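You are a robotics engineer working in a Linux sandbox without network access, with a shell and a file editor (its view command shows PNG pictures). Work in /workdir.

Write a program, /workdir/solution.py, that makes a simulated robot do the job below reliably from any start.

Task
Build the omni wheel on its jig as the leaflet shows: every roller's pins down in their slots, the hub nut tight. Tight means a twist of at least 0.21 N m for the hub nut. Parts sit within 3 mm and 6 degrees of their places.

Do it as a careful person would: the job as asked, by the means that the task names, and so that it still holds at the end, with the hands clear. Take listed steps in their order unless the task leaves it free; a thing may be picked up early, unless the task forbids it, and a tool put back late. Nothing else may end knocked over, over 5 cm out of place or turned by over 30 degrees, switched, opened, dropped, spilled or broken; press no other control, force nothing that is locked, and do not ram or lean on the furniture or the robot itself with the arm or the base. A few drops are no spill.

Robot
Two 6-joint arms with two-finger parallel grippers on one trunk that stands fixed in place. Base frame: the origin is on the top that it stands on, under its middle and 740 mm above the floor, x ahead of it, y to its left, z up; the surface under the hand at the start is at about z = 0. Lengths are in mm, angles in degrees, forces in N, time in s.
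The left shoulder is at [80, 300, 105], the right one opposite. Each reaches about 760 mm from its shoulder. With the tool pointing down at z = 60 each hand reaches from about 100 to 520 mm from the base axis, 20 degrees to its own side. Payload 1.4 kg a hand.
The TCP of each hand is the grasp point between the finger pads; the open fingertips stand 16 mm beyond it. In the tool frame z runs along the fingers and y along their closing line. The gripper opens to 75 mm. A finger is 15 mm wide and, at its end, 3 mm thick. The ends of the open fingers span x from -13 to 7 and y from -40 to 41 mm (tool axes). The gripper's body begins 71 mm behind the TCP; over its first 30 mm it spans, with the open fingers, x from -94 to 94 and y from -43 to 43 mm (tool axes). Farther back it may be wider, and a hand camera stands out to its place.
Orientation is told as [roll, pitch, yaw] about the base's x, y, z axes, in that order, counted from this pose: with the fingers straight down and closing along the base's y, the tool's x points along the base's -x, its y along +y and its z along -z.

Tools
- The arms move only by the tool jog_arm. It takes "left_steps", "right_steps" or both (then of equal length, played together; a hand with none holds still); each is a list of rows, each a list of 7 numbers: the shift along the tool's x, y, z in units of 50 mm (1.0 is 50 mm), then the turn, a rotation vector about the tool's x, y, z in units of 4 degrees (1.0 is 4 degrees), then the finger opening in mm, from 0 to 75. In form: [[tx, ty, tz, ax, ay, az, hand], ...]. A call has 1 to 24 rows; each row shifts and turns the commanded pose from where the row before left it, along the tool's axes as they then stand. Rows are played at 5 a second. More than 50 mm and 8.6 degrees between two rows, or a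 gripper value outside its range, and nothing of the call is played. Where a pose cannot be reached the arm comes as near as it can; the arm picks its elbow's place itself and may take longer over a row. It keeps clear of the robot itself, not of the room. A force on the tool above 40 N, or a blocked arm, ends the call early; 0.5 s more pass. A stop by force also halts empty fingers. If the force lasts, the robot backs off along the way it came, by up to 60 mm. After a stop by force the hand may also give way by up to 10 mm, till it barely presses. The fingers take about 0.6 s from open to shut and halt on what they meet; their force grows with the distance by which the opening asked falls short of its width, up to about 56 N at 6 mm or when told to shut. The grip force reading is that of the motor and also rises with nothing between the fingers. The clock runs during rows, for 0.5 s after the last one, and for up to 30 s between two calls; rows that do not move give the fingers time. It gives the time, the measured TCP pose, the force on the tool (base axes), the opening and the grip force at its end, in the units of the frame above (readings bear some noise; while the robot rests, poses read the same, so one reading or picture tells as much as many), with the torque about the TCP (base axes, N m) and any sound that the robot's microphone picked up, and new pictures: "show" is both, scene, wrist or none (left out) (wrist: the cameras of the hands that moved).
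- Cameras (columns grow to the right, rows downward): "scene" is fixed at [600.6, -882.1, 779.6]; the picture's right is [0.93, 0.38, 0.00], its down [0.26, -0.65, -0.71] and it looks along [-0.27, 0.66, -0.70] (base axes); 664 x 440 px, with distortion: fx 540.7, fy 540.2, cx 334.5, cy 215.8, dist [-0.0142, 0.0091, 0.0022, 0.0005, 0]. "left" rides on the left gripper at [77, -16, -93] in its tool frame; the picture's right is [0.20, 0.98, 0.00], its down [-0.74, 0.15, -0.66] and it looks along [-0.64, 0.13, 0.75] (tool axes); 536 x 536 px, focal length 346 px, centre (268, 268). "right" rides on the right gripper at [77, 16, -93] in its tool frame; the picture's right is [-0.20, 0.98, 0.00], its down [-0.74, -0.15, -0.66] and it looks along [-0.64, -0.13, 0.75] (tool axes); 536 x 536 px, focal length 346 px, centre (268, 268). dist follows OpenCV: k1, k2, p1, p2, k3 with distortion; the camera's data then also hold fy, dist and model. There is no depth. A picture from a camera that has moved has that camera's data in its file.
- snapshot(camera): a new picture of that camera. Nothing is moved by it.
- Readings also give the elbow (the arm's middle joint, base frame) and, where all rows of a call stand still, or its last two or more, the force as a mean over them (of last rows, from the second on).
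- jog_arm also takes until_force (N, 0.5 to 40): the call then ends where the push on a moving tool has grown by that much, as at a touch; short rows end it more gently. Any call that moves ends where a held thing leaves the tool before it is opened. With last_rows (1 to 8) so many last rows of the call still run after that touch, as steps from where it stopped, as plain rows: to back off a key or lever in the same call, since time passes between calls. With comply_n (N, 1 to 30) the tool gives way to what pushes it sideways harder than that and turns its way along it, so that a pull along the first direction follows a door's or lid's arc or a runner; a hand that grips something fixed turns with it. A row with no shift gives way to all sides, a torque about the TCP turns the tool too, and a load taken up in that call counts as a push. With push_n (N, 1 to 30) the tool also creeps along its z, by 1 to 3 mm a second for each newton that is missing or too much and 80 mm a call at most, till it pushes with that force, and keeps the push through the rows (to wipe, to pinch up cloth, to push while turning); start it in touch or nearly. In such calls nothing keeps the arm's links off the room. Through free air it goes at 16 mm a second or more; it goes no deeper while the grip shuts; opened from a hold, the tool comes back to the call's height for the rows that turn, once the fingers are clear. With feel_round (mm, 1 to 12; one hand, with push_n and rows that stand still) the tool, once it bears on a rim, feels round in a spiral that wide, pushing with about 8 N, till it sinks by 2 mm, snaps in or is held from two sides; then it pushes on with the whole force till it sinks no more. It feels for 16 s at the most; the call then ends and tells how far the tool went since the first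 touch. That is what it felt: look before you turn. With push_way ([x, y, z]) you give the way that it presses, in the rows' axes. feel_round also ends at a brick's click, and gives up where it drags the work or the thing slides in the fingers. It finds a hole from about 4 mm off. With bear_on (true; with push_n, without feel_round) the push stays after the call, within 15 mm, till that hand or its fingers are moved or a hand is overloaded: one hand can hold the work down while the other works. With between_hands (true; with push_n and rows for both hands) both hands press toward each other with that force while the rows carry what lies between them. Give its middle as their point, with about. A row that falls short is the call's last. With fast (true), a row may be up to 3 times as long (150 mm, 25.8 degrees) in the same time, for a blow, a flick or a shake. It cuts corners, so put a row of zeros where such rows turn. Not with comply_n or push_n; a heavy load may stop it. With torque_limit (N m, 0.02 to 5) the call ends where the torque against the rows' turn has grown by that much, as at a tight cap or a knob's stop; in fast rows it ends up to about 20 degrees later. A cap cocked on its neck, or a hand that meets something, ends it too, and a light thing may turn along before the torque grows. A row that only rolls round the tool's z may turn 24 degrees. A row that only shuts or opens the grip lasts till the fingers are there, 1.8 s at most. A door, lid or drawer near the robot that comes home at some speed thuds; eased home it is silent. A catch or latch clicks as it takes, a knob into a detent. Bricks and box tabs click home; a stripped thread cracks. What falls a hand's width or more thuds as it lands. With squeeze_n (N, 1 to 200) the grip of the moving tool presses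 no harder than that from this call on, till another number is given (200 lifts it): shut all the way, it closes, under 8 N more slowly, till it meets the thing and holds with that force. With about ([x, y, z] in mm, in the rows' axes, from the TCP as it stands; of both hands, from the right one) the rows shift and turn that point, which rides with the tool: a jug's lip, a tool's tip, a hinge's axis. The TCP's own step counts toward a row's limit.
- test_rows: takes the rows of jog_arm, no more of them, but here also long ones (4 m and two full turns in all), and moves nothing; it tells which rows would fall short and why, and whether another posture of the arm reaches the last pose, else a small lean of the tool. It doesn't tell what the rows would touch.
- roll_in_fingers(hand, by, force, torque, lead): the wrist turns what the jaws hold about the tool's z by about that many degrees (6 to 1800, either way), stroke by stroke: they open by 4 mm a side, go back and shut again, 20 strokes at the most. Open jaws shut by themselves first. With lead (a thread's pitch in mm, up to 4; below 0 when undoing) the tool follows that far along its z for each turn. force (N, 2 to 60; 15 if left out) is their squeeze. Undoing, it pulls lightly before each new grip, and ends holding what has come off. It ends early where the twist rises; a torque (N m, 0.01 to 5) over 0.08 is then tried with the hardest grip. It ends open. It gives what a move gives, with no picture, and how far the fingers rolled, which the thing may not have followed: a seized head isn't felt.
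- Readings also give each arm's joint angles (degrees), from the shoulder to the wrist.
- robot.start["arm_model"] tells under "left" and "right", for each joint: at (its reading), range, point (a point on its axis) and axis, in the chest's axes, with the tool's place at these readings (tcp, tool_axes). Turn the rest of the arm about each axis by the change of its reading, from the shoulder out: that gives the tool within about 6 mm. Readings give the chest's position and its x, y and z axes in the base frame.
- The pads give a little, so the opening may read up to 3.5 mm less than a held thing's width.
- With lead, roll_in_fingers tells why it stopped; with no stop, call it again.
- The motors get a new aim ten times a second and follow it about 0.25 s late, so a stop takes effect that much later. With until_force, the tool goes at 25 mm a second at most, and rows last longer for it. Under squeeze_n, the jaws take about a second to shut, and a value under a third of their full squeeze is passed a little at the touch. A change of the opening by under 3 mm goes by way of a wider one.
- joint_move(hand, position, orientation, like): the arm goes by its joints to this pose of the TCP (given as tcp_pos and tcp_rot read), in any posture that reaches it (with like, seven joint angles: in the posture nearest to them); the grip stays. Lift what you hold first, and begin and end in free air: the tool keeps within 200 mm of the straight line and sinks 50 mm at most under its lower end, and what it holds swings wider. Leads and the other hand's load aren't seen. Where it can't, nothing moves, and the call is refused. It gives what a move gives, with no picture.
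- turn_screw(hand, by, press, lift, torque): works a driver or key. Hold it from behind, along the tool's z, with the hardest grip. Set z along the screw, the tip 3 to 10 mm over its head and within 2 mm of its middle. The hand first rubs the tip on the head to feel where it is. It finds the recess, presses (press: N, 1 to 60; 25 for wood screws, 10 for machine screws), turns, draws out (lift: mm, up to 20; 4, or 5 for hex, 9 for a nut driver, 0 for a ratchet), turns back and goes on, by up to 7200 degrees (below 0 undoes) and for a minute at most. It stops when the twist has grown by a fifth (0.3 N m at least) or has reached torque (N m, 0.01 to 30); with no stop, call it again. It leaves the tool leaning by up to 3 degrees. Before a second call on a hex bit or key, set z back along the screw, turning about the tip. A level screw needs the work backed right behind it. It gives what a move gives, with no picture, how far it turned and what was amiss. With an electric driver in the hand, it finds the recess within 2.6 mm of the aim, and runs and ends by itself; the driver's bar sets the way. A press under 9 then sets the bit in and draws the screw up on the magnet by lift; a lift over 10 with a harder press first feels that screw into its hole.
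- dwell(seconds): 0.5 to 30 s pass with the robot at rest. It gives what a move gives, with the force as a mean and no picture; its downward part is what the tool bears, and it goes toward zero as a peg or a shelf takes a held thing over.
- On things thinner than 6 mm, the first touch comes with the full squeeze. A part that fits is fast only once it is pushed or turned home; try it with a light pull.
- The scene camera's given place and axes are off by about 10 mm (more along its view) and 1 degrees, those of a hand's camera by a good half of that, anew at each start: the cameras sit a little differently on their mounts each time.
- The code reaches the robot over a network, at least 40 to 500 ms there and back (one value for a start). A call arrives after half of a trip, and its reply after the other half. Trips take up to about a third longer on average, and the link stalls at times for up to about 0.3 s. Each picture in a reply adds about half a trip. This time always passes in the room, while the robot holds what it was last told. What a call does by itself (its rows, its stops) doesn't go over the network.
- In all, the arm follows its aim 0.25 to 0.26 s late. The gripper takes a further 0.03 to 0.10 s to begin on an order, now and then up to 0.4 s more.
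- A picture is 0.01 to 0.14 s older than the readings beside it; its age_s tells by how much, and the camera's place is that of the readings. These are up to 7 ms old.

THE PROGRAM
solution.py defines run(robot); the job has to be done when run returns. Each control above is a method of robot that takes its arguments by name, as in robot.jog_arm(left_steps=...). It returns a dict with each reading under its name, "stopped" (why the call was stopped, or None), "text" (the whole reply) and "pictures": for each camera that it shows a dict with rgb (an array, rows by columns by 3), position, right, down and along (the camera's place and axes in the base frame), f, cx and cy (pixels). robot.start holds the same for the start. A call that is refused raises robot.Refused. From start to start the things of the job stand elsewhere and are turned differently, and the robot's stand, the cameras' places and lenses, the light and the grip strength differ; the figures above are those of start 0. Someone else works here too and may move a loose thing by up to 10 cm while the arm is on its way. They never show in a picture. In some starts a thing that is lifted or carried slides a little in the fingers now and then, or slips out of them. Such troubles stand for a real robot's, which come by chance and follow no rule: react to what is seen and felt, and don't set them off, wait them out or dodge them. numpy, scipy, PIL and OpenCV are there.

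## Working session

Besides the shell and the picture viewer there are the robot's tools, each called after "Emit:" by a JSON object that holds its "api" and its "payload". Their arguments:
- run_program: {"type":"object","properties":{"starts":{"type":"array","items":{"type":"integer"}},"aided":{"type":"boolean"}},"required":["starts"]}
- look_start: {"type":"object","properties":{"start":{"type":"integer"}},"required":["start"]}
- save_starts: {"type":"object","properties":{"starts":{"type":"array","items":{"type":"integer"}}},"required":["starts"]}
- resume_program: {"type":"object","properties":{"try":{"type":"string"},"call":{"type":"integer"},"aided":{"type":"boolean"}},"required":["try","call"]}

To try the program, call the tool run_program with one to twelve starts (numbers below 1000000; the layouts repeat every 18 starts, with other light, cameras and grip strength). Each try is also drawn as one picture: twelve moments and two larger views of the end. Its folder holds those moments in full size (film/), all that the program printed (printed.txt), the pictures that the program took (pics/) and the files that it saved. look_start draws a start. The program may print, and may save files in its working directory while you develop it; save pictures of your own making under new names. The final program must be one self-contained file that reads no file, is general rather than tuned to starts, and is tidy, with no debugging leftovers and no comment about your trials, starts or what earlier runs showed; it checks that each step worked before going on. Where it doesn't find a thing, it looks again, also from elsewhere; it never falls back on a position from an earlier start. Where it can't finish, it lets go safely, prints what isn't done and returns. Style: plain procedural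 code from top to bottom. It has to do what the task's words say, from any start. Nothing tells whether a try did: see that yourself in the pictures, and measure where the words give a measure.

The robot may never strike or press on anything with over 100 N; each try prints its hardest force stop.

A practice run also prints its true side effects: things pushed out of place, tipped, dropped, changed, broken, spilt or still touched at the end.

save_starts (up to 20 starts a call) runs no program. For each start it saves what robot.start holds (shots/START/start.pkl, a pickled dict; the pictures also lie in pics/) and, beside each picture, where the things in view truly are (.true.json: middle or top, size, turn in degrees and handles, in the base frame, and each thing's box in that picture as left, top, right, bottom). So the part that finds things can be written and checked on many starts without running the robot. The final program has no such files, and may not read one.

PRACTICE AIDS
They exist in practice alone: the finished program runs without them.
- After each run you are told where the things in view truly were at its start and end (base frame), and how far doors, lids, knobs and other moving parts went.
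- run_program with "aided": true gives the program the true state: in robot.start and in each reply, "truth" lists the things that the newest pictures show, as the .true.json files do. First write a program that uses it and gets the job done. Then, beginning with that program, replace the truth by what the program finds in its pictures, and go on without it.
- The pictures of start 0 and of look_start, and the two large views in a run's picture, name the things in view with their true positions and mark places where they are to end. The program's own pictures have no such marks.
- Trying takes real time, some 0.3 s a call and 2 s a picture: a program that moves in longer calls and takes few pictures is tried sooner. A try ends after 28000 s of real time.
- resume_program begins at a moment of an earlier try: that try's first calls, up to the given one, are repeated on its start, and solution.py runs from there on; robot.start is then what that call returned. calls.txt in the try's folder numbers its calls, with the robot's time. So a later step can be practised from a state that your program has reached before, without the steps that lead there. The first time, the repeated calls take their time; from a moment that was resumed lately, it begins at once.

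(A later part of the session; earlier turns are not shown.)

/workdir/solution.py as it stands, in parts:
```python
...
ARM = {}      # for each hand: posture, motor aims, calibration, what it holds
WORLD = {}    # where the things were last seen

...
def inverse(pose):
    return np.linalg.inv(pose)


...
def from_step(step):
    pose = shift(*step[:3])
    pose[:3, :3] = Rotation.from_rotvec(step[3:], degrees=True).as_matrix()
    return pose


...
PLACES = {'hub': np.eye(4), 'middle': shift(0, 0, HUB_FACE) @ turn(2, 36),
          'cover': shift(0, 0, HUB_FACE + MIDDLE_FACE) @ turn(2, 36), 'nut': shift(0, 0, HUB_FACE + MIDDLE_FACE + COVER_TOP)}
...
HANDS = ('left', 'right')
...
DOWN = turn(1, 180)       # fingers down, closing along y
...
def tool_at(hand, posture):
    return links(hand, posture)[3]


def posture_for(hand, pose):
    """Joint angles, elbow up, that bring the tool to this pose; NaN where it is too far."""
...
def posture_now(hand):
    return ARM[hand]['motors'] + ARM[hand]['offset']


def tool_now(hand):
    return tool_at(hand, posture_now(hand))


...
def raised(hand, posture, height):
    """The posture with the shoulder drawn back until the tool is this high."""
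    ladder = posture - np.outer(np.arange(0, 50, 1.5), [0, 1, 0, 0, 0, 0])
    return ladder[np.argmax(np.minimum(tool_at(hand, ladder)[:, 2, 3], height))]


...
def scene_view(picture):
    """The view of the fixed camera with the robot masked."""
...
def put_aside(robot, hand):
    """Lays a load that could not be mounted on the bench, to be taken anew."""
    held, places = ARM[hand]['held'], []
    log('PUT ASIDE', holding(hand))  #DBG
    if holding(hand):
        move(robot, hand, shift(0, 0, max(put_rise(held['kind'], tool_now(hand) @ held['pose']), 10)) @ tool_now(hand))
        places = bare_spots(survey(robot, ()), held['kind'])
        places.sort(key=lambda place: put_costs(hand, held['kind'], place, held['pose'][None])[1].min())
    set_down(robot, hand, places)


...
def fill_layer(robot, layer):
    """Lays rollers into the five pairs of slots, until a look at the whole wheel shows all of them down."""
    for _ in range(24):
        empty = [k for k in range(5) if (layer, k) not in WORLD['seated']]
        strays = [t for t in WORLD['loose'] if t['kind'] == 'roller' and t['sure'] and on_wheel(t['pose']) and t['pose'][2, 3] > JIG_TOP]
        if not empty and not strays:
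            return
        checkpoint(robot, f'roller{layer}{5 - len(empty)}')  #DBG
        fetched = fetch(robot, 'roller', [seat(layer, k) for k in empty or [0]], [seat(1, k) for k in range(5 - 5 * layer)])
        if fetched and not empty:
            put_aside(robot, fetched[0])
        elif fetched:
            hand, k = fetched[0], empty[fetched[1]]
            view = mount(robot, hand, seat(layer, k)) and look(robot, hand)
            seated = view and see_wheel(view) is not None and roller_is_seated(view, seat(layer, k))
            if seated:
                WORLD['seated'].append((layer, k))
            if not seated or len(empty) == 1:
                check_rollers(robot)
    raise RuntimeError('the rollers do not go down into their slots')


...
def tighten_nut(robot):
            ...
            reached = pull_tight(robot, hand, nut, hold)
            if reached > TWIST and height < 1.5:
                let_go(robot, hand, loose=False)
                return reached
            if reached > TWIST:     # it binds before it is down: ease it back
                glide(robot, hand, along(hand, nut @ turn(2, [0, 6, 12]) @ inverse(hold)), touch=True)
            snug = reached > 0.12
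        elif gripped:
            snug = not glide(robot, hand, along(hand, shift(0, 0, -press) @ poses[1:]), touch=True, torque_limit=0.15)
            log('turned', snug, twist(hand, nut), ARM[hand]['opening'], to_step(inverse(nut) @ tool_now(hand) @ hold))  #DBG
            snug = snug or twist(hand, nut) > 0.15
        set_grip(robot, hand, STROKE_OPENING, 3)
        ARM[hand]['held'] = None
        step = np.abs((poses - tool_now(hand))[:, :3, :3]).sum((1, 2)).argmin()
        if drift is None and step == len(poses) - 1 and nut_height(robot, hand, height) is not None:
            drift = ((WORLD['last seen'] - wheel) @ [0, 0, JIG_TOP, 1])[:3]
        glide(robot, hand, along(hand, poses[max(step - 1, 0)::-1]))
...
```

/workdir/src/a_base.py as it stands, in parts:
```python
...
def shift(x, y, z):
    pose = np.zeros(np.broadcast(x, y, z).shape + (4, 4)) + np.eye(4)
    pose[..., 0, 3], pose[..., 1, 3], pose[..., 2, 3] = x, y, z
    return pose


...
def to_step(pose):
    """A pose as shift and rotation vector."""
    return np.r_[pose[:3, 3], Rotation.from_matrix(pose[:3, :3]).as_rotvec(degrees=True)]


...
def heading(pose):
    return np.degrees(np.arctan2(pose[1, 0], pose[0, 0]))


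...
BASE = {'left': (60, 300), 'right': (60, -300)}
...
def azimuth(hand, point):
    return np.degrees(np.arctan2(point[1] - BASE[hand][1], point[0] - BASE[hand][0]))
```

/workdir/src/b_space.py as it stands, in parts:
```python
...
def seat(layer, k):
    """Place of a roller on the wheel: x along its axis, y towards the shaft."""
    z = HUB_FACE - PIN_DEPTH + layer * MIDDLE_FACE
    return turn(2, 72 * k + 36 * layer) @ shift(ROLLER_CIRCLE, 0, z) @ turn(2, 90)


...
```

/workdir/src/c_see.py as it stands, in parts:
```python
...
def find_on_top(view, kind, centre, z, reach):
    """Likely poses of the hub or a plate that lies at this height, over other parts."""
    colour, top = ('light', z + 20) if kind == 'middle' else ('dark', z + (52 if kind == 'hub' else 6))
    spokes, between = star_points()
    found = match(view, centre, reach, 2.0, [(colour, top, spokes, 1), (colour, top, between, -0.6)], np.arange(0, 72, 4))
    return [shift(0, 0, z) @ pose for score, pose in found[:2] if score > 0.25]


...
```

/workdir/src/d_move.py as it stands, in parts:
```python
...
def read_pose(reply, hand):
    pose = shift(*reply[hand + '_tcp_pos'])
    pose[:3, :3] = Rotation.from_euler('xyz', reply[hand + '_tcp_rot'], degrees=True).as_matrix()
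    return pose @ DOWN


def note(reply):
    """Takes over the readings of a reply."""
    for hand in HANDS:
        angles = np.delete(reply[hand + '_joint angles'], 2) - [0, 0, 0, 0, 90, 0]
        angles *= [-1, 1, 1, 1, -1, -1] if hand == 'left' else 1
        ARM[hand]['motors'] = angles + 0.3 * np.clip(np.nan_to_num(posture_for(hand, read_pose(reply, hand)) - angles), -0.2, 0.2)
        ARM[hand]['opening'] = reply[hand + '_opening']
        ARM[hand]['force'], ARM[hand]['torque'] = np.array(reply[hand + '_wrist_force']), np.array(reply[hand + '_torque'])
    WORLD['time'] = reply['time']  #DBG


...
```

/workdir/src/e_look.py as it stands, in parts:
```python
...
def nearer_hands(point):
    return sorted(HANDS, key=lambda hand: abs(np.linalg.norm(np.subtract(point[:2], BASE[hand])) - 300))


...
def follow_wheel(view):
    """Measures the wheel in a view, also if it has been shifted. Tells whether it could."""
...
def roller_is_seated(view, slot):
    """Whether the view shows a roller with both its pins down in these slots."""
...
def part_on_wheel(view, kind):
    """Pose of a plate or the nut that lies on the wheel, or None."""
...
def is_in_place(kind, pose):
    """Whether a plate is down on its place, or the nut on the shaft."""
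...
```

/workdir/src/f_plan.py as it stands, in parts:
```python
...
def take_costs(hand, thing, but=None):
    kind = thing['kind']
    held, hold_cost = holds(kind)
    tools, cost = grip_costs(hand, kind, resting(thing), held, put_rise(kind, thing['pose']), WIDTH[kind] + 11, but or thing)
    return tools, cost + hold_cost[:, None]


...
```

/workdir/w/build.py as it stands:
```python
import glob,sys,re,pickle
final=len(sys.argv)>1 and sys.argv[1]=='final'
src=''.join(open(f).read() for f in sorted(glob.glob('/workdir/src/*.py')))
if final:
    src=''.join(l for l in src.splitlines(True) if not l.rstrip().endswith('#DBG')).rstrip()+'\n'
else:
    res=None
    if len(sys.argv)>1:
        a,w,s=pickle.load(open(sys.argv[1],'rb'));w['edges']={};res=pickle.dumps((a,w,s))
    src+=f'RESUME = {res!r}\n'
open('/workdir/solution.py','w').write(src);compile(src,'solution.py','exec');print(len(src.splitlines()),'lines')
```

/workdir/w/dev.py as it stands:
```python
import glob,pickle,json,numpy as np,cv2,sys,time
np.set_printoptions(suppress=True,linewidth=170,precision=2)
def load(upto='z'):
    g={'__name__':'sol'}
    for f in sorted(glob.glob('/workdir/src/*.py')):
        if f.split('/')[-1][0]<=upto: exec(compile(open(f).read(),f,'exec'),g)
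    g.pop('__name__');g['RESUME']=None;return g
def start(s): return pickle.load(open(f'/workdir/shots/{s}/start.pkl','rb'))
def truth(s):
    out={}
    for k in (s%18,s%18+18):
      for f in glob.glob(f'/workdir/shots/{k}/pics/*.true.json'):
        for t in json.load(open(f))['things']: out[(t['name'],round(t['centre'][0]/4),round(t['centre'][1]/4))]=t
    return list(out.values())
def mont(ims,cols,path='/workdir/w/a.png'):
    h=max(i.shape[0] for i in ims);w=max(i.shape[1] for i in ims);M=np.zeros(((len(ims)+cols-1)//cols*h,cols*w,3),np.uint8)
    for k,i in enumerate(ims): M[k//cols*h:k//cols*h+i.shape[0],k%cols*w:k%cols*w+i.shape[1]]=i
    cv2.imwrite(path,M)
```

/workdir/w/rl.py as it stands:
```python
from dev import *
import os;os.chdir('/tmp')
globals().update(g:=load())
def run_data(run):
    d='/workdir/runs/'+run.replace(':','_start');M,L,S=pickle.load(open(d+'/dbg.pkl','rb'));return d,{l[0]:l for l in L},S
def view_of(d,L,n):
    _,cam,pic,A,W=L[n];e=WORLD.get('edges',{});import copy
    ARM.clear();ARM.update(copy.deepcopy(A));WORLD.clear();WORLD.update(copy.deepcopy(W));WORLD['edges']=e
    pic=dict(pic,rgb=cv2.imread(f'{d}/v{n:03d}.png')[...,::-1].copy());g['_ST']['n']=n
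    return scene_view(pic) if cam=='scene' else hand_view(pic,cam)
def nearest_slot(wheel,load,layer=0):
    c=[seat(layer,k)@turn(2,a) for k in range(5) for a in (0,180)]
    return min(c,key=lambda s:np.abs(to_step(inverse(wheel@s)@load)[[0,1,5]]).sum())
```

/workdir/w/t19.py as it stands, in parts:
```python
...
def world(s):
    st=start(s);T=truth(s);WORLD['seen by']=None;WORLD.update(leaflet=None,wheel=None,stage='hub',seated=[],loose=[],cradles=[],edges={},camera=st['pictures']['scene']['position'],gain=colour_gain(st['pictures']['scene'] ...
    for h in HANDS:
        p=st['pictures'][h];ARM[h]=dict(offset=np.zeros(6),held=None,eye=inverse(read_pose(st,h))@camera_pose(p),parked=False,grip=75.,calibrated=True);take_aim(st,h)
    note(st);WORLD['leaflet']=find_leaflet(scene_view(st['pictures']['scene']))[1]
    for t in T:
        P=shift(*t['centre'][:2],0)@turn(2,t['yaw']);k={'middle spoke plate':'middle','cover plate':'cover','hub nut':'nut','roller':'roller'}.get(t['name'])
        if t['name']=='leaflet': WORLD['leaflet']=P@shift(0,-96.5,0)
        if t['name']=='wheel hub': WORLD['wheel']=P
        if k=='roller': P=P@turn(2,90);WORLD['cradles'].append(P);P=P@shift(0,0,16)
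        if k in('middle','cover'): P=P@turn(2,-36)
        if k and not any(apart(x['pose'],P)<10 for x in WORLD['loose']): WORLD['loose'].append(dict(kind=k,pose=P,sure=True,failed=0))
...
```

```bash
cd /workdir/w; cat > lint.py <<'EOF'
import ast,builtins,symtable,sys
src=open('/workdir/solution.py').read();top=symtable.symtable(src,'s','exec')
defined={s.get_name() for s in top.get_symbols() if s.is_assigned() or s.is_imported() or s.is_namespace()};used=set()
def walk(t):
    for s in t.get_symbols():
        if s.is_referenced() and (s.is_global() or t is top):
            used.add(s.get_name())
            if s.get_name() not in defined and not hasattr(builtins,s.get_name()): print('undefined',t.get_name(),s.get_name())
        if t is not top and t.get_type()=='function' and s.is_local() and not s.is_referenced() and not s.get_name().startswith(('_','.')) and not any(s.get_name() in c.get_identifiers() for c in t.get_children()): print('unused local',t.get_name(),s.get_name())
        if t is not top and s.is_local() and s.get_name() in defined: print('shadows',t.get_name(),s.get_name())
    for c in t.get_children(): walk(c)
walk(top);print('unused',defined-used)
EOF
python3 build.py final; python3 lint.py; cat > dry.py <<'EOF'
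# logic dry run: perfect kinematics, stubbed vision
from t19 import *
import traceback
g.update({k:v for k,v in load().items() if k=='xx'})
exec(compile(open('/workdir/src/d_move.py').read(),'d','exec'),g)
class Fake:
    Refused=KeyError
    def __init__(s): s.P={h:tool_at(h,ARM[h]['motors']) for h in HANDS};s.o={h:75. for h in HANDS};s.t=0;s.n=0;s.pics=0;s.turned=0
    def reply(s):
        r={'time':s.t,'stopped':None,'text':''}
        for h in HANDS:
            q=posture_for(h,s.P[h]);a=q*([-1,1,1,1,-1,-1] if h=='left' else 1)+[0,0,0,0,90,0]
            r.update({h+'_tcp_pos':s.P[h][:3,3],h+'_tcp_rot':Rotation.from_matrix((s.P[h]@inverse(DOWN))[:3,:3]).as_euler('xyz',degrees=True),h+'_joint angles':np.insert(a,2,0),h+'_opening':s.o[h],h+'_wrist_force':np.zeros(3),h+'_torque':np.array([0,0,.4*(s.turned>=14)])})
        return r
    def jog_arm(s,**k):
        s.n+=1;s.turned+='torque_limit' in k
        for h in HANDS:
            for row in k.get(h+'_steps',[]):
                assert np.linalg.norm(row[:3])<=1 and np.linalg.norm(row[3:6])<=2.15 and 0<=row[6]<=75,row
                s.P[h]=s.P[h]@from_step(np.array(row[:6])*[50,50,50,4,4,4]);s.t+=.2;s.o[h]=row[6] if row[6]>0 else 29
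        s.t+=.8;return s.reply()
def look(robot,h): robot.pics+=1;return {'hand':h,'tool':tool_now(h)}
def see_wheel(v,screens=()): WORLD['last seen']=WORLD['wheel'];WORLD['seen by']=v['hand'];return WORLD['wheel']
def scan(v,kinds):
    for t in WORLD['loose']: t['sure']=True
def survey(robot,k,elsewhere=False):
    for h in HANDS: g['park'](robot,h)
    return scene_view(dict(ST['pictures']['scene']))
def calibrate(robot,h): ARM[h]['calibrated']=True
g.update(look=look,see_wheel=see_wheel,scan=scan,survey=survey,calibrate=calibrate,see_loose=lambda v,t:True,see_held=lambda v,b=True:True,roller_is_seated=lambda v,s:((int(WORLD['stage']=='middle'),) and True),
  find_strays=lambda v,k:[],part_on_wheel=lambda v,k:WORLD['wheel']@PLACES[k],nut_height=lambda r,h,x:(look(r,h),see_wheel({'hand':h}),max(7-.5*r.turned,0))[2],set_up=lambda r:None,find_wheel=lambda r:None)
L=[];g['log']=lambda *a:L.append(a);g['checkpoint']=lambda *a:None
for s in eval(sys.argv[1]):
    world(s);ST=start(s);L.clear();t=time.time()
    for h in HANDS: ARM[h]['motors']=raised(h,posture_now(h),175);ARM[h]['aim']=ARM[h]['motors'].copy()
    r=Fake();g['_run'](r)
    print(s,f'sim {r.t:.0f}s calls {r.n} pics {r.pics} cpu {time.time()-t:.0f}',' '.join(f"{a[1][0]}{a[2]:.0f}" if a[0]=='PLAN' else f'R{a[1]:.0f}' if a[0]=='RELAY' else 'NOWAY' if a[0]=='travel' else a[0] for a in L if a[0] in('PLAN','RELAY','PUT ASIDE','pulled') or (a[0]=='travel' and a[3]=='no way')))
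    for a in L:
        if a[0]=='TROUBLE': print(a[1][-600:])
EOF
timeout 550 python3 dry.py "[0,5,15]"
```

```text
1871 lines
unused local star one
shadows way_is_free run
unused local find_way shoulder
unused local find_way elbow
unused local find_way wrist
unused local find_way roll
shadows edge_offsets along
shadows drawn along
unused local slide dx
unused local slide dy
shadows slide move
unused local outline width
unused local find_eye opening
shadows travel solid
unused local fit_lying_roller view
unused local sweep_spots view
unused local sweep_spots reach
unused local misses face
unused local list_strays kind
unused local check_rollers layer
unused local transfer_costs but
unused local plan_strokes easy
unused local measure seen
shadows tighten_nut solid
unused {'run'}
The wheel is built; the nut took a twist of 0.40 N m.
0 sim 495s calls 200 pics 118 cpu 9 r0 r0 r0 r0 r1 m3 r0 r1 r0 r5 r9 c5 n6
Not finished: the rollers do not go down into their slots. Still to mount: 2 rollers and the cover plate; the nut is not tight.
5 sim 591s calls 272 pics 82 cpu 349 r0 r2 r2 r3 r2 minf pulled m11 r3 NOWAY NOWAY NOWAY NOWAY NOWAY NOWAY NOWAY r5 r6 r3 NOWAY NOWAY NOWAY NOWAY NOWAY NOWAY NOWAY r10 NOWAY NOWAY NOWAY NOWAY NOWAY NOWAY NOWAY r15 R16 r3 NOWAY NOWAY NOWAY NOWAY NOWAY NOWAY NOWAY r10 NOWAY NOWAY NOWAY NOWAY NOWAY NOWAY NOWAY r2 NOWAY NOWAY NOWAY NOWAY NOWAY NOWAY NOWAY r10 NOWAY NOWAY NOWAY NOWAY NOWAY NOWAY NOWAY r2 NOWAY NOWAY NOWAY NOWAY NOWAY NOWAY NOWAY r10 NOWAY NOWAY NOWAY NOWAY NOWAY NOWAY NOWAY r2 NOWAY NOWAY NOWAY NOWAY NOWAY NOWAY NOWAY r10 NOWAY NOWAY NOWAY NOWAY NOWAY NOWAY NOWAY r2 NOWAY NOWAY NOWAY NOWAY NOWAY NOWAY NOWAY r10 NOWAY NOWAY NOWAY NOWAY NOWAY NOWAY NOWAY r2 NOWAY NOWAY NOWAY NOWAY NOWAY NOWAY NOWAY r10 NOWAY NOWAY NOWAY NOWAY NOWAY NOWAY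 NOWAY r2 NOWAY NOWAY NOWAY NOWAY NOWAY NOWAY NOWAY r10 NOWAY NOWAY NOWAY NOWAY NOWAY NOWAY NOWAY r2 NOWAY NOWAY NOWAY NOWAY NOWAY NOWAY NOWAY r10 NOWAY NOWAY NOWAY NOWAY NOWAY NOWAY NOWAY r2 NOWAY NOWAY NOWAY NOWAY NOWAY NOWAY NOWAY r10 NOWAY NOWAY NOWAY NOWAY NOWAY NOWAY NOWAY
r/src/g_job.py", line 462, in run
    print(f'The wheel is built; the nut took a twist of {build(robot):.2f} N m.')
                                                         ~~~~~^^^^^^^
  File "/workdir/src/g_job.py", line 454, in build
    add_layer(robot, 1, 'cover')
    ~~~~~~~~~^^^^^^^^^^^^^^^^^^^
  File "/workdir/src/g_job.py", line 442, in add_layer
    fill_layer(robot, layer)
    ~~~~~~~~~~^^^^^^^^^^^^^^
  File "/workdir/src/g_job.py", line 313, in fill_layer
    raise RuntimeError('the rollers do not go down into their slots')
RuntimeError: the rollers do not go down into their slots

Not finished: the roller is out of reach. Still to mount: 6 rollers and both plates; the nut is not tight.
15 sim 172s calls 63 pics 36 cpu 29 r0 r1 r2 NOWAY NOWAY NOWAY NOWAY r4 rinf
robot, 0, 'middle')
    ~~~~~~~~~^^^^^^^^^^^^^^^^^^^^
  File "/workdir/src/g_job.py", line 442, in add_layer
    fill_layer(robot, layer)
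    ~~~~~~~~~~^^^^^^^^^^^^^^
  File "/workdir/src/g_job.py", line 302, in fill_layer
    fetched = fetch(robot, 'roller', [seat(layer, k) for k in empty or [0]], [seat(1, k) for k in range(5 - 5 * layer)])
  File "/workdir/src/g_job.py", line 182, in fetch
    return draw_nearer(robot, thing)
  File "/workdir/src/g_job.py", line 112, in draw_nearer
    raise RuntimeError(f"the {NAMES[thing['kind']]} is out of reach")
RuntimeError: the roller is out of reach
```

```bash
cd /workdir/w; cat > t25.py <<'EOF'
from rl import *
g['log']=lambda *a:print('    ',*a)
import re
d,L,S=run_data('011:0')
ns=[n for n in S if any(t.startswith('seated') for t,_,_ in S[n])];print(ns)
for n in ns[1::2]+[n for n in S if n>=164 and L[n][1]!='scene'][:0]:
    v=view_of(d,L,n);WORLD['seen by']=None;print(n,WORLD['stage'],WORLD['seated'],follow_wheel(v));layer=int(WORLD['stage']=='middle')
    t=time.time();print([roller_is_seated(v,seat(layer,k)) for k in range(5)])
    print('strays',[to_step(inverse(WORLD['wheel'])@p) for p in find_strays(v,'roller')],time.time()-t)
    w=WORLD['wheel'];WORLD['wheel']=shift(60,-40,0)@w;print('moved',follow_wheel(v),to_step(inverse(w)@WORLD['wheel']))
d,L,S=run_data('012:0')
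for n,k,st in ((183,'cover','middle'),(195,'nut','cover'),(184,'nut','cover')):
    v=view_of(d,L,n);WORLD['stage']=st;p=part_on_wheel(v,k);print(n,k,is_in_place(k,p))
    if k=='cover': print([to_step(inverse(WORLD['wheel']@PLACES[k])@p) for p in find_on_top(v,k,WORLD['wheel'][:3,3],85,50)])
    else: print([to_step(inverse(WORLD['wheel']@PLACES[k])@p) for p in find_strays(v,k)])
EOF
python3 t25.py
```

```text
[93, 104, 132, 145, 164]
104 middle [(0, 2), (0, 0), (0, 3), (0, 4), (0, 1), (1, 2)] True
     SEATED [ 0.6  0.3  1.8  0.0  5.9 -1.3] 0.0
     SEATED [ 0.1 -0.4  3.2 -0.0 -3.9  1.8] 0.0
     SEATED [-0.1  0.0  0.5  0.0  0.6  0.0] 0.9861111111111112
     SEATED [ 0.5 -0.2 -0.0  0.0 -0.5 -0.2] 0.9444444444444444
     SEATED [-0.1 -0.2  0.6 -0.0 -0.4  0.2] 0.0
[np.False_, np.False_, np.True_, np.True_, np.False_]
strays [array([-14.8, -46.7,  72.8,  -2.3,  -9.7, -17.5])] 0.3288083076477051
moved True [-0.0 -0.0  0.0  0.0  0.0  0.0]
145 middle [(0, 2), (0, 0), (0, 3), (0, 4), (0, 1), (1, 2), (1, 3), (1, 4)] True
     SEATED [-0.9  0.4  0.2  0.0  0.4 -0.2] 0.9722222222222222
     SEATED [-0.4  0.3 -5.8 -0.0 -1.4 -1.0] 0.0
     SEATED [-0.1  0.1  1.1 -0.0  0.3 -0.2] 0.96
     SEATED [ 0.1  0.4  1.4  0.0 -1.2  0.9] 0.8055555555555556
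     SEATED [ 0.0 -0.1  1.5  0.0  2.1 -0.6] 0.0
[np.True_, np.False_, np.True_, np.True_, np.False_]
strays [] 0.07302045822143555
moved True [-0.0 -0.0  0.0  0.0  0.0 -0.0]
     IN PLACE cover [ 0.5 -0.7  0.6  0.0 -0.1  0.9]
183 cover True
[array([-5.3,  1.9,  7.1,  0.0,  0.0, -0.4])]
     IN PLACE nut [ 0.0 -0.0  7.3  0.1 -0.1 -0.0]
195 nut True
[array([  0.1,  -0.1,   7.2,   0.3,  -0.0, -27.2])]
184 nut False
[]
```

```bash
cd /workdir/w; cat > t26.py <<'EOF'
from t19 import *
for s in range(18):
    world(s);o=f'{s:2d}'
    for th in sorted([x for x in WORLD['loose'] if x['kind']=='roller'],key=lambda t:t['pose'][0,3]):
        c=[take_costs(h,th)[1].min() for h in HANDS];h=HANDS[np.argmin(c)] if np.isfinite(min(c)) else nearer_hands(th['pose'][:3,3])[0]
        if min(c)>5: o+=f"  {th['pose'][:2,3].round()} {h[0]} d{np.linalg.norm(th['pose'][:2,3]-BASE[h]):.0f} ax{(heading(th['pose'])-azimuth(h,th['pose'][:3,3])+90)%180-90:.0f} c{min(c):.0f}"
    print(o,len([x for x in WORLD['loose'] if x['kind']=='roller']))
EOF
python3 t26.py
```

```text
 0  [ 619.0 -425.0] r d573 ax71 c8 10
 1 10
 2 10
 3 10
 4 10
 5  [606.0 126.0] l d573 ax-78 c13 10
 6 10
 7  [ 90.0 -52.0] r d250 ax41 c6 10
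 8 10
 9 10
10 10
11  [88.0 39.0] l d262 ax-50 c6 10
12 10
13  [ 602.0 -380.0] r d548 ax52 c8  [ 634.0 -413.0] r d585 ax55 c34 10
14 10
15  [ 603.0 -110.0] r d575 ax82 c13  [ 648.0 -101.0] r d621 ax82 cinf 10
16 10
17 10
```

```bash
cd /workdir; ls; wc -l src/*.py w/*.py; ls runs
```

```text
pics
runs
shots
solution.py
src
start0
w
   195 src/a_base.py
   188 src/b_space.py
   384 src/c_see.py
   159 src/d_move.py
   349 src/e_look.py
   163 src/f_plan.py
   472 src/g_job.py
    42 src/z_dbg.py
    11 w/build.py
    18 w/dev.py
    39 w/dry.py
    86 w/e1.py
   302 w/e2.py
    10 w/ed.py
    19 w/fake.py
   122 w/fit0.py
    32 w/kin.py
    12 w/lint.py
    14 w/mont.py
    20 w/mv.py
     9 w/plot.py
    13 w/rl.py
     6 w/sc.py
    15 w/show.py
    15 w/t1.py
    10 w/t10.py
    14 w/t11.py
    28 w/t12.py
     9 w/t13.py
    14 w/t14.py
    19 w/t15.py
    24 w/t16.py
     9 w/t17.py
    28 w/t18.py
    36 w/t19.py
     5 w/t2.py
    14 w/t20.py
    37 w/t21.py
    27 w/t22.py
    18 w/t23.py
    12 w/t24.py
    15 w/t25.py
     7 w/t26.py
    13 w/t3.py
    28 w/t4.py
    11 w/t5.py
    12 w/t6.py
    72 w/t7.py
    49 w/t8.py
    21 w/t9.py
     9 w/tab.py
    21 w/x1.py
    25 w/x2.py
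    21 w/x3.py
    48 w/xlib.py
    51 w/xlib2.py
    14 w/zoom.py
  3416 total
002_start0
003_start0
005_start0
006_start0
006_start18
007_start0
008_start0
008_start1
008_start11
008_start3
009_start0
010_start1
011_start0
012_start0
013_start0
014_start0
```

```bash
cd /workdir; cat src/a_base.py src/b_space.py
```

```text
"""Builds the omni wheel: five rollers, middle plate, five rollers, cover plate, hub nut.

Lengths are in mm and angles in degrees. A pose is a 4x4 matrix, a posture six joint angles.
"""
import cv2
import numpy as np
from scipy.optimize import least_squares, linear_sum_assignment
from scipy.spatial.transform import Rotation

ARM = {}      # for each hand: posture, motor aims, calibration, what it holds
WORLD = {}    # where the things were last seen


# ---------------------------------------------------------------- poses

def turn(axis, degrees):
    """Rotation about x, y or z (0, 1, 2)."""
    angle = np.radians(degrees)
    pose = np.zeros(np.shape(angle) + (4, 4)) + np.eye(4)
    i, j = (axis + 1) % 3, (axis + 2) % 3
    pose[..., i, i] = pose[..., j, j] = np.cos(angle)
    pose[..., j, i] = np.sin(angle)
    pose[..., i, j] = -np.sin(angle)
    return pose


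def shift(x, y, z):
    pose = np.zeros(np.broadcast(x, y, z).shape + (4, 4)) + np.eye(4)
    pose[..., 0, 3], pose[..., 1, 3], pose[..., 2, 3] = x, y, z
    return pose


def inverse(pose):
    return np.linalg.inv(pose)


def carry(pose, points):
    """The points of a frame, seen from outside of it."""
    return points @ np.swapaxes(pose[..., :3, :3], -1, -2) + pose[..., None, :3, 3]


def to_step(pose):
    """A pose as shift and rotation vector."""
    return np.r_[pose[:3, 3], Rotation.from_matrix(pose[:3, :3]).as_rotvec(degrees=True)]


def from_step(step):
    pose = shift(*step[:3])
    pose[:3, :3] = Rotation.from_rotvec(step[3:], degrees=True).as_matrix()
    return pose


def heading(pose):
    return np.degrees(np.arctan2(pose[1, 0], pose[0, 0]))


def level(pose, z):
    """The pose laid flat at this height."""
    return shift(pose[0, 3], pose[1, 3], z) @ turn(2, heading(pose))


def lean(pose):
    return np.degrees(np.arccos(np.clip(pose[..., 2, 2], -1, 1)))


def apart(a, b):
    """Level distance between two poses."""
    return np.linalg.norm((a - b)[..., :2, 3], axis=-1)


def grid(*values):
    """All combinations of the values, as flat arrays."""
    return [a.ravel().astype(float) for a in np.meshgrid(*values, indexing='ij')]


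def unit(vectors):
    return vectors / np.maximum(np.linalg.norm(vectors, axis=-1, keepdims=True), 1e-9)


def ring(radius, count):
    angle = np.arange(count) * 2 * np.pi / count
    return radius * np.c_[np.cos(angle), np.sin(angle)]


def at_height(points, z):
    return np.c_[points, np.full(len(points), float(z))]


# ---------------------------------------------------------------- the parts

ROLLER_CIRCLE = 48.8      # from the shaft to a roller's axis
RIM = 58.6                # outer radius of the spoke plates
JIG_TOP = 41.0
HUB_FACE = 55.0           # top of the hub's spokes above the bench
MIDDLE_FACE = 22.9        # top of the middle plate's spokes above its underside
COVER_TOP = 19.6
SHAFT_STEP = 95.0         # where the plain shaft ends and the thread begins
SHAFT_TOP = 116.0
THREAD_START = 7.0        # the nut slides down the shaft to this height above the cover
NUT_RADIUS, NUT_HEIGHT = 15.0, 15.0
BARREL, BARREL_END, BARREL_HALF = 11.0, 8.65, 16.5
PIN_DEPTH = 4.0           # a seated roller's axis below the face with the slots
IN_HOLDER = 16.0          # a roller's axis above the bench in its holder

NAMES = {'roller': 'roller', 'middle': 'middle plate', 'cover': 'cover plate', 'nut': 'nut'}
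PLACES = {'hub': np.eye(4), 'middle': shift(0, 0, HUB_FACE) @ turn(2, 36),
          'cover': shift(0, 0, HUB_FACE + MIDDLE_FACE) @ turn(2, 36), 'nut': shift(0, 0, HUB_FACE + MIDDLE_FACE + COVER_TOP)}


def star(slots):
    """Outline of five spokes with their heads. The gaps for the rollers lie at 0, 72, ... degrees."""
    spoke = turn(2, 36)[:2, :2]
    half = [spoke @ [15.5, -3.85], spoke @ [47.9, -3.85], [41, 17.3]]
    if slots:
        half += [[45.9, 17.3], [45.9, 22.9], [51.7, 22.9], [51.7, 17.3]]
    half = np.array(half + [RIM * turn(2, a)[:2, 0] for a in (17.2, 26.6)])
    mirror = spoke @ np.diag([1, -1]) @ spoke.T
    one = np.vstack([[16, 0], half, RIM * spoke[:, 0], half[::-1] @ mirror])
    return np.vstack([one @ turn(2, 72 * k)[:2, :2].T for k in range(5)])


# Each shape is a stack of prisms: outline, from z, to z, and the edges that show
# (b: bottom, t: top, u: upright corners, s: the sides of a round one, h: rim of a hole).
SHAPES = {
    'hub': [(star(False), 41.15, 49.5, 'b'), (star(True), 49.5, HUB_FACE, 'tu'),
            (ring(6, 24), HUB_FACE, SHAFT_STEP, 's'), (ring(4, 24), SHAFT_STEP, SHAFT_TOP, '')],
    'middle': [(star(False) @ turn(2, 36)[:2, :2].T, 0, 8.5, 'btu'), (star(False), 8.5, 17.4, 'b'),
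               (star(True), 17.4, MIDDLE_FACE, 'tu'), (ring(13, 48), MIDDLE_FACE, 31.3, 'ts'),
               (ring(6.28, 24), 31.3, 31.3, 'h')],
    'cover': [(star(False), 0, 8.3, 'btu'), (ring(17.4, 48), 8.3, COVER_TOP, 'ts'),
              (ring(6.27, 24), COVER_TOP, COVER_TOP, 'h')],
    'nut': [(ring(14.9, 48), 4.0, 14.2, 'bts'), (ring(14.1, 48), 14.2, NUT_HEIGHT, 't')],
}


# ---------------------------------------------------------------- the arms

HANDS = ('left', 'right')
OTHER = {'left': 'right', 'right': 'left'}
BASE = {'left': (60, 300), 'right': (60, -300)}
LIMITS = {'left': np.array([[-173, -88, 20, -88, -88, -118], [148, 118, 175, 88, 88, 118]]),
          'right': np.array([[-148, -88, 20, -88, -88, -118], [173, 118, 175, 88, 88, 118]])}
DOWN = turn(1, 180)       # fingers down, closing along y
FINGERTIP = 16.0


def links(hand, posture):
    """Frames of the upper arm, the forearm, the wrist and the tool."""
    q = np.moveaxis(np.asarray(posture, float), -1, 0)
    upper = shift(*BASE[hand], 105) @ turn(2, q[0]) @ shift(20, 0, 0) @ turn(1, q[1])
    fore = upper @ shift(0, 0, 264) @ turn(1, q[2])
    wrist = fore @ shift(-60, 0, 245) @ turn(1, q[3])
    return upper, fore, wrist, wrist @ shift(0, 0, 74) @ turn(0, q[4]) @ turn(2, q[5]) @ shift(44, 0, 166.3)


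def tool_at(hand, posture):
    return links(hand, posture)[3]


def posture_for(hand, pose):
    """Joint angles, elbow up, that bring the tool to this pose; NaN where it is too far."""
    centre = (pose @ np.array([-44, 0, -166.3, 1]))[..., :3] - [*BASE[hand], 105]
    swing = np.arctan2(centre[..., 1], centre[..., 0])
    rest = turn(2, -np.degrees(swing)) @ pose
    pitch = np.arctan2(rest[..., 0, 2], rest[..., 2, 2]) % (2 * np.pi)
    out = np.hypot(centre[..., 0], centre[..., 1]) - 20 - 74 * np.sin(pitch)
    up = centre[..., 2] - 74 * np.cos(pitch)
    fore = np.hypot(60, 245)
    with np.errstate(invalid='ignore'):
        bend = np.arccos((out ** 2 + up ** 2 - 264 ** 2 - fore ** 2) / (2 * 264 * fore))
    shoulder = np.arctan2(out, up) - np.arctan2(fore * np.sin(bend), 264 + fore * np.cos(bend))
    elbow = bend + np.arctan2(60, 245)
    return np.degrees(np.stack([swing, shoulder, elbow, pitch - shoulder - elbow,
                                -np.arcsin(np.clip(rest[..., 1, 2], -1, 1)),
                                np.arctan2(rest[..., 1, 0], rest[..., 1, 1])], -1))


def slack(hand, posture):
    """Degrees left to the nearest joint limit; below zero where the arm cannot get there."""
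    motors = posture - ARM[hand]['offset']
    return np.nan_to_num(np.minimum(motors - LIMITS[hand][0], LIMITS[hand][1] - motors).min(-1), nan=-99)


def posture_now(hand):
    return ARM[hand]['motors'] + ARM[hand]['offset']


def tool_now(hand):
    return tool_at(hand, posture_now(hand))


def azimuth(hand, point):
    return np.degrees(np.arctan2(point[1] - BASE[hand][1], point[0] - BASE[hand][0]))


# ---------------------------------------------------------------- what is in the way

def solid(pose, half, is_round=False, pad=0.0):
    """A box, or a cylinder along z, with these half sizes and a padding."""
    return pose, np.array(half, float), is_round, pad


def post(pose, radius, z0, z1):
    return solid(pose @ shift(0, 0, (z0 + z1) / 2), (radius, radius, (z1 - z0) / 2), True)


def roller_solid(pose):
    return solid(pose @ turn(1, 90), (BARREL - 0.5, BARREL - 0.5, BARREL_HALF + 2), True)


def star_solids(pose, z0, z1):
    out = []
    for angle in range(36, 360, 72):
        spoke = pose @ turn(2, angle) @ shift(0, 0, (z0 + z1) / 2)
        out.append(solid(spoke @ shift(25, 0, 0), (25, 4, (z1 - z0) / 2)))
        out.append(solid(spoke @ shift(51, 0, 0), (7, 15, (z1 - z0) / 2)))
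    return out


def loose_solids(kind, pose):
    if kind == 'roller':
        return [roller_solid(pose)]
    if kind == 'nut':
        return [post(pose, NUT_RADIUS, 0, NUT_HEIGHT)]
    if kind == 'middle':
        return [post(pose, RIM, 0, MIDDLE_FACE), post(pose, 13, 0, 31.3)]
    return [post(pose, RIM, 0, 8.3), post(pose, 17.4, 0, COVER_TOP)]


def wheel_solids():
    wheel, stage = WORLD['wheel'], WORLD['stage']
    out = [post(wheel, 68, 0, 8), post(wheel, 27, 0, 41), post(wheel, 6, 0, SHAFT_STEP), post(wheel, 4, 0, SHAFT_TOP)]
    face = wheel @ shift(0, 0, HUB_FACE)
    if stage == 'hub':
        out += star_solids(face, -14, 0) + [post(face, 16, -14, 0)]
    else:
        out += [post(face, RIM + 1, -14, 8.5), post(face, 13, 0, 31.3)]
        out += star_solids(face @ turn(2, 36), 8.5, MIDDLE_FACE)
    if stage == 'cover':
        out += loose_solids('cover', face @ shift(0, 0, MIDDLE_FACE))
    return out + [roller_solid(wheel @ seat(layer, k)) for layer, k in WORLD['seated']]


def seat(layer, k):
    """Place of a roller on the wheel: x along its axis, y towards the shaft."""
    z = HUB_FACE - PIN_DEPTH + layer * MIDDLE_FACE
    return turn(2, 72 * k + 36 * layer) @ shift(ROLLER_CIRCLE, 0, z) @ turn(2, 90)


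def room_solids():
    """The camera mast, the arms' feet, the leaflet and the wall behind it."""
    out = [post(shift(8, 0, 0), 47, 0, 45), post(shift(10, 0, 0), 32, 0, 110),
           post(shift(13, 0, 98) @ turn(1, -18.9), 20, 0, 500), solid(shift(-115, 0, 630), (60, 75, 75))]
    for hand in HANDS:
        out += [post(shift(*BASE[hand], 0), 48, 0, 100), solid(shift(*BASE[hand], 8), (38, 102, 10))]
    leaflet = WORLD['leaflet']
    if leaflet is not None:
        out += [solid(leaflet @ shift(0, 0, 0) @ turn(0, -27) @ shift(0, 30, 150), (210, 30, 150), pad=7),
                solid(leaflet @ shift(0, 150, 130), (210, 45, 135), pad=7),
                solid(leaflet @ shift(0, 400, 400), (1500, 200, 600))]
    return out


def arm_solids(hand, posture):
    centres, radii = arm_spheres(hand, posture)
    balls = [solid(shift(*c), (0, 0, 0), pad=r + 10) for c, r in zip(centres, radii) if r > 15]
    return balls + [solid(tool_at(hand, posture) @ shift(-42, 0, -42), (54, 60, 60), pad=10)]


def standing_solids(but=None):
    """All that stands on the bench, but for one loose thing."""
    out = room_solids() + (wheel_solids() if WORLD['wheel'] is not None else [])
    for cradle in WORLD['cradles']:
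        out.append(solid(cradle @ shift(0, 0, 1.5), (26, 24, 1.5)))
        out += [solid(cradle @ shift(x, 0, 7), (2.5, 24, 7)) for x in (-20, 20)]
    for thing in WORLD['loose']:
        if thing is not but:
            out += loose_solids(thing['kind'], thing['pose'])
    return out


def obstacles(hand):
    """All that this hand has to keep clear of."""
    return standing_solids() + arm_solids(OTHER[hand], posture_now(OTHER[hand]))


def arm_spheres(hand, posture):
    """Centres and radii of spheres that cover the arm and the gripper's body."""
    rim = [(x, y, -76, 6) for x in (-90, -65, -40, -15, 5) for y in (-40, 0, 40)]
    side = 16 if hand == 'right' else -16
    local = ([(0, 0, z, 38) for z in (90, 130, 170, 210)],
             [(0, 0, 0, 50)] + [(-55, 0, z, 42) for z in (30, 80, 135, 190, 245)],
             [(0, 0, 60, 45), (-70, 0, 65, 42)],
             rim + [(-44, 0, -125, 42), (-80, 0, -100, 22), (-44, 28, -98, 20), (-44, -28, -98, 20),
                    (0, 0, -98, 20), (40, side / 2, -98, 12), (82, side, -99, 21)])
    centres = [carry(frame, np.array(part, float)[:, :3]) for frame, part in zip(links(hand, posture), local)]
    return np.concatenate(centres, -2), np.array([s[3] for part in local for s in part], float)


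def finger_points(opening):
    """Points on the two fingers, in the tool's frame."""
    z, across, outer, side = grid([16, 11, 5, -3, -12, -25, -40, -56], [0, 0.3, 0.65, 1], [0, 1], [-1, 1])
    thick = np.interp(z, [-57, -12, 16], [26, 7.5, 2.7]) * (1 - 0.6 * across)
    far = -5.5 - 0.89 * np.maximum(14 - z, 0)
    return np.c_[7 + across * (far - 7), side * (opening / 2 + outer * thick), z]


def load_points(hand):
    """Points on what the hand holds, in the tool's frame."""
    held = ARM[hand]['held']
    if held is None:
        return np.zeros((0, 3))
    if held['kind'] == 'roller':
        points = np.vstack([at_height(ring(10, 6), z) for z in (-20, 0, 20)])[:, ::-1]
    elif held['kind'] == 'nut':
        points = at_height(ring(NUT_RADIUS, 8), 0)
    else:
        points = np.vstack([at_height(ring(r, n), 0) for r, n in ((RIM, 24), (40, 16), (20, 8))])
    return carry(held['pose'], points)


def distances(centres, radii, solids):
    """For each set of spheres its distance from the bench and from each solid, up to 60 mm."""
    out = np.full((len(centres), len(solids) + 1), 60.0)
    out[:, 0] = np.minimum((centres[..., 2] - radii).min(1), 60)
    low, high = (centres - radii[:, None]).min(1), (centres + radii[:, None]).max(1)
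    for j, (pose, half, is_round, pad) in enumerate(solids):
        size = np.abs(pose[:3, :3]) @ half + pad + 30
        near = ((low < pose[:3, 3] + size) & (high > pose[:3, 3] - size)).all(1)
        if near.any():
            local = np.abs((centres[near] - pose[:3, 3]) @ pose[:3, :3])
            if is_round:
                local[..., 0], local[..., 1] = np.hypot(local[..., 0], local[..., 1]), 0
            beyond = local - half
            signed = np.linalg.norm(np.maximum(beyond, 0), axis=-1) + np.minimum(beyond.max(-1), 0)
            out[near, j + 1] = np.minimum((signed - radii).min(1) - pad, 60)
    return out


def gaps(hand, postures, opening, solids, loaded=False):
    """Distances of the arm, and of the fingers with their load, from the bench and each solid."""
    points = np.vstack([finger_points(opening), load_points(hand)]) if loaded else finger_points(opening)
    fingers = distances(carry(tool_at(hand, postures), points), np.zeros(len(points)), solids)
    return distances(*arm_spheres(hand, postures), solids), fingers


def way_is_free(hand, corners, opening, solids, margin):
    """Whether a path keeps the margin; at its ends it may be as close as it has to be."""
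    path = np.vstack([np.linspace(a, b, int(np.abs(b - a).max() / 2.5) + 2) for a, b in zip(corners, corners[1:])])
    gap = np.hstack(gaps(hand, path, opening, solids, loaded=True))
    run = np.r_[0, np.cumsum(np.linalg.norm(np.diff(tool_at(hand, path)[:, :3, 3], axis=0), axis=1))][:, None]
    needed = np.minimum(gap[0] + np.clip(0.2 * run - 3, -1.5, 99), gap[-1] + np.clip(0.2 * (run[-1] - run) - 3, -1.5, 99))
    margins = np.full(gap.shape[1], margin)
    margins[[0, len(solids) + 1]] += 25     # loose things may lie on the bench unseen
    return (gap >= np.minimum(needed, margins)).all()


def raised(hand, posture, height):
    """The posture with the shoulder drawn back until the tool is this high."""
    ladder = posture - np.outer(np.arange(0, 50, 1.5), [0, 1, 0, 0, 0, 0])
    return ladder[np.argmax(np.minimum(tool_at(hand, ladder)[:, 2, 3], height))]


def find_way(hand, goal, opening):
    """Corners of a free path from the present posture to the goal, or None."""
    start, solids = posture_now(hand), obstacles(hand)
    ways = [[start, goal]]
    for height in (110, 160, 200, 250):
        a, b = raised(hand, start, height), raised(hand, goal, height)
        ways += [[start, a, b, goal], [start, a, goal], [start, b, goal]]
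    a, b = raised(hand, start, 190), raised(hand, goal, 190)
    for shoulder, elbow, wrist in ((-20, 115, 70), (-35, 125, 75), (-20, 90, 60), (-10, 60, 60), (-45, 100, 70)):
        for roll in (goal[5], start[5], 0, 90, -90):
            folded = [np.array([q[0], shoulder, elbow, wrist, 0, roll]) for q in (start, goal)]
            ways += [[start, a, *folded, b, goal], [start, *folded, b, goal], [start, a, *folded, goal]]
    ways.sort(key=lambda way: (np.abs(np.diff(way, axis=0)) * [1, 1.3, 1, 1, 1, 0.6]).max(1).sum())
    for margin in (24, 14):
        for way in ways:
            if way_is_free(hand, way, opening, solids, margin):
                return way[1:]
    return None
```

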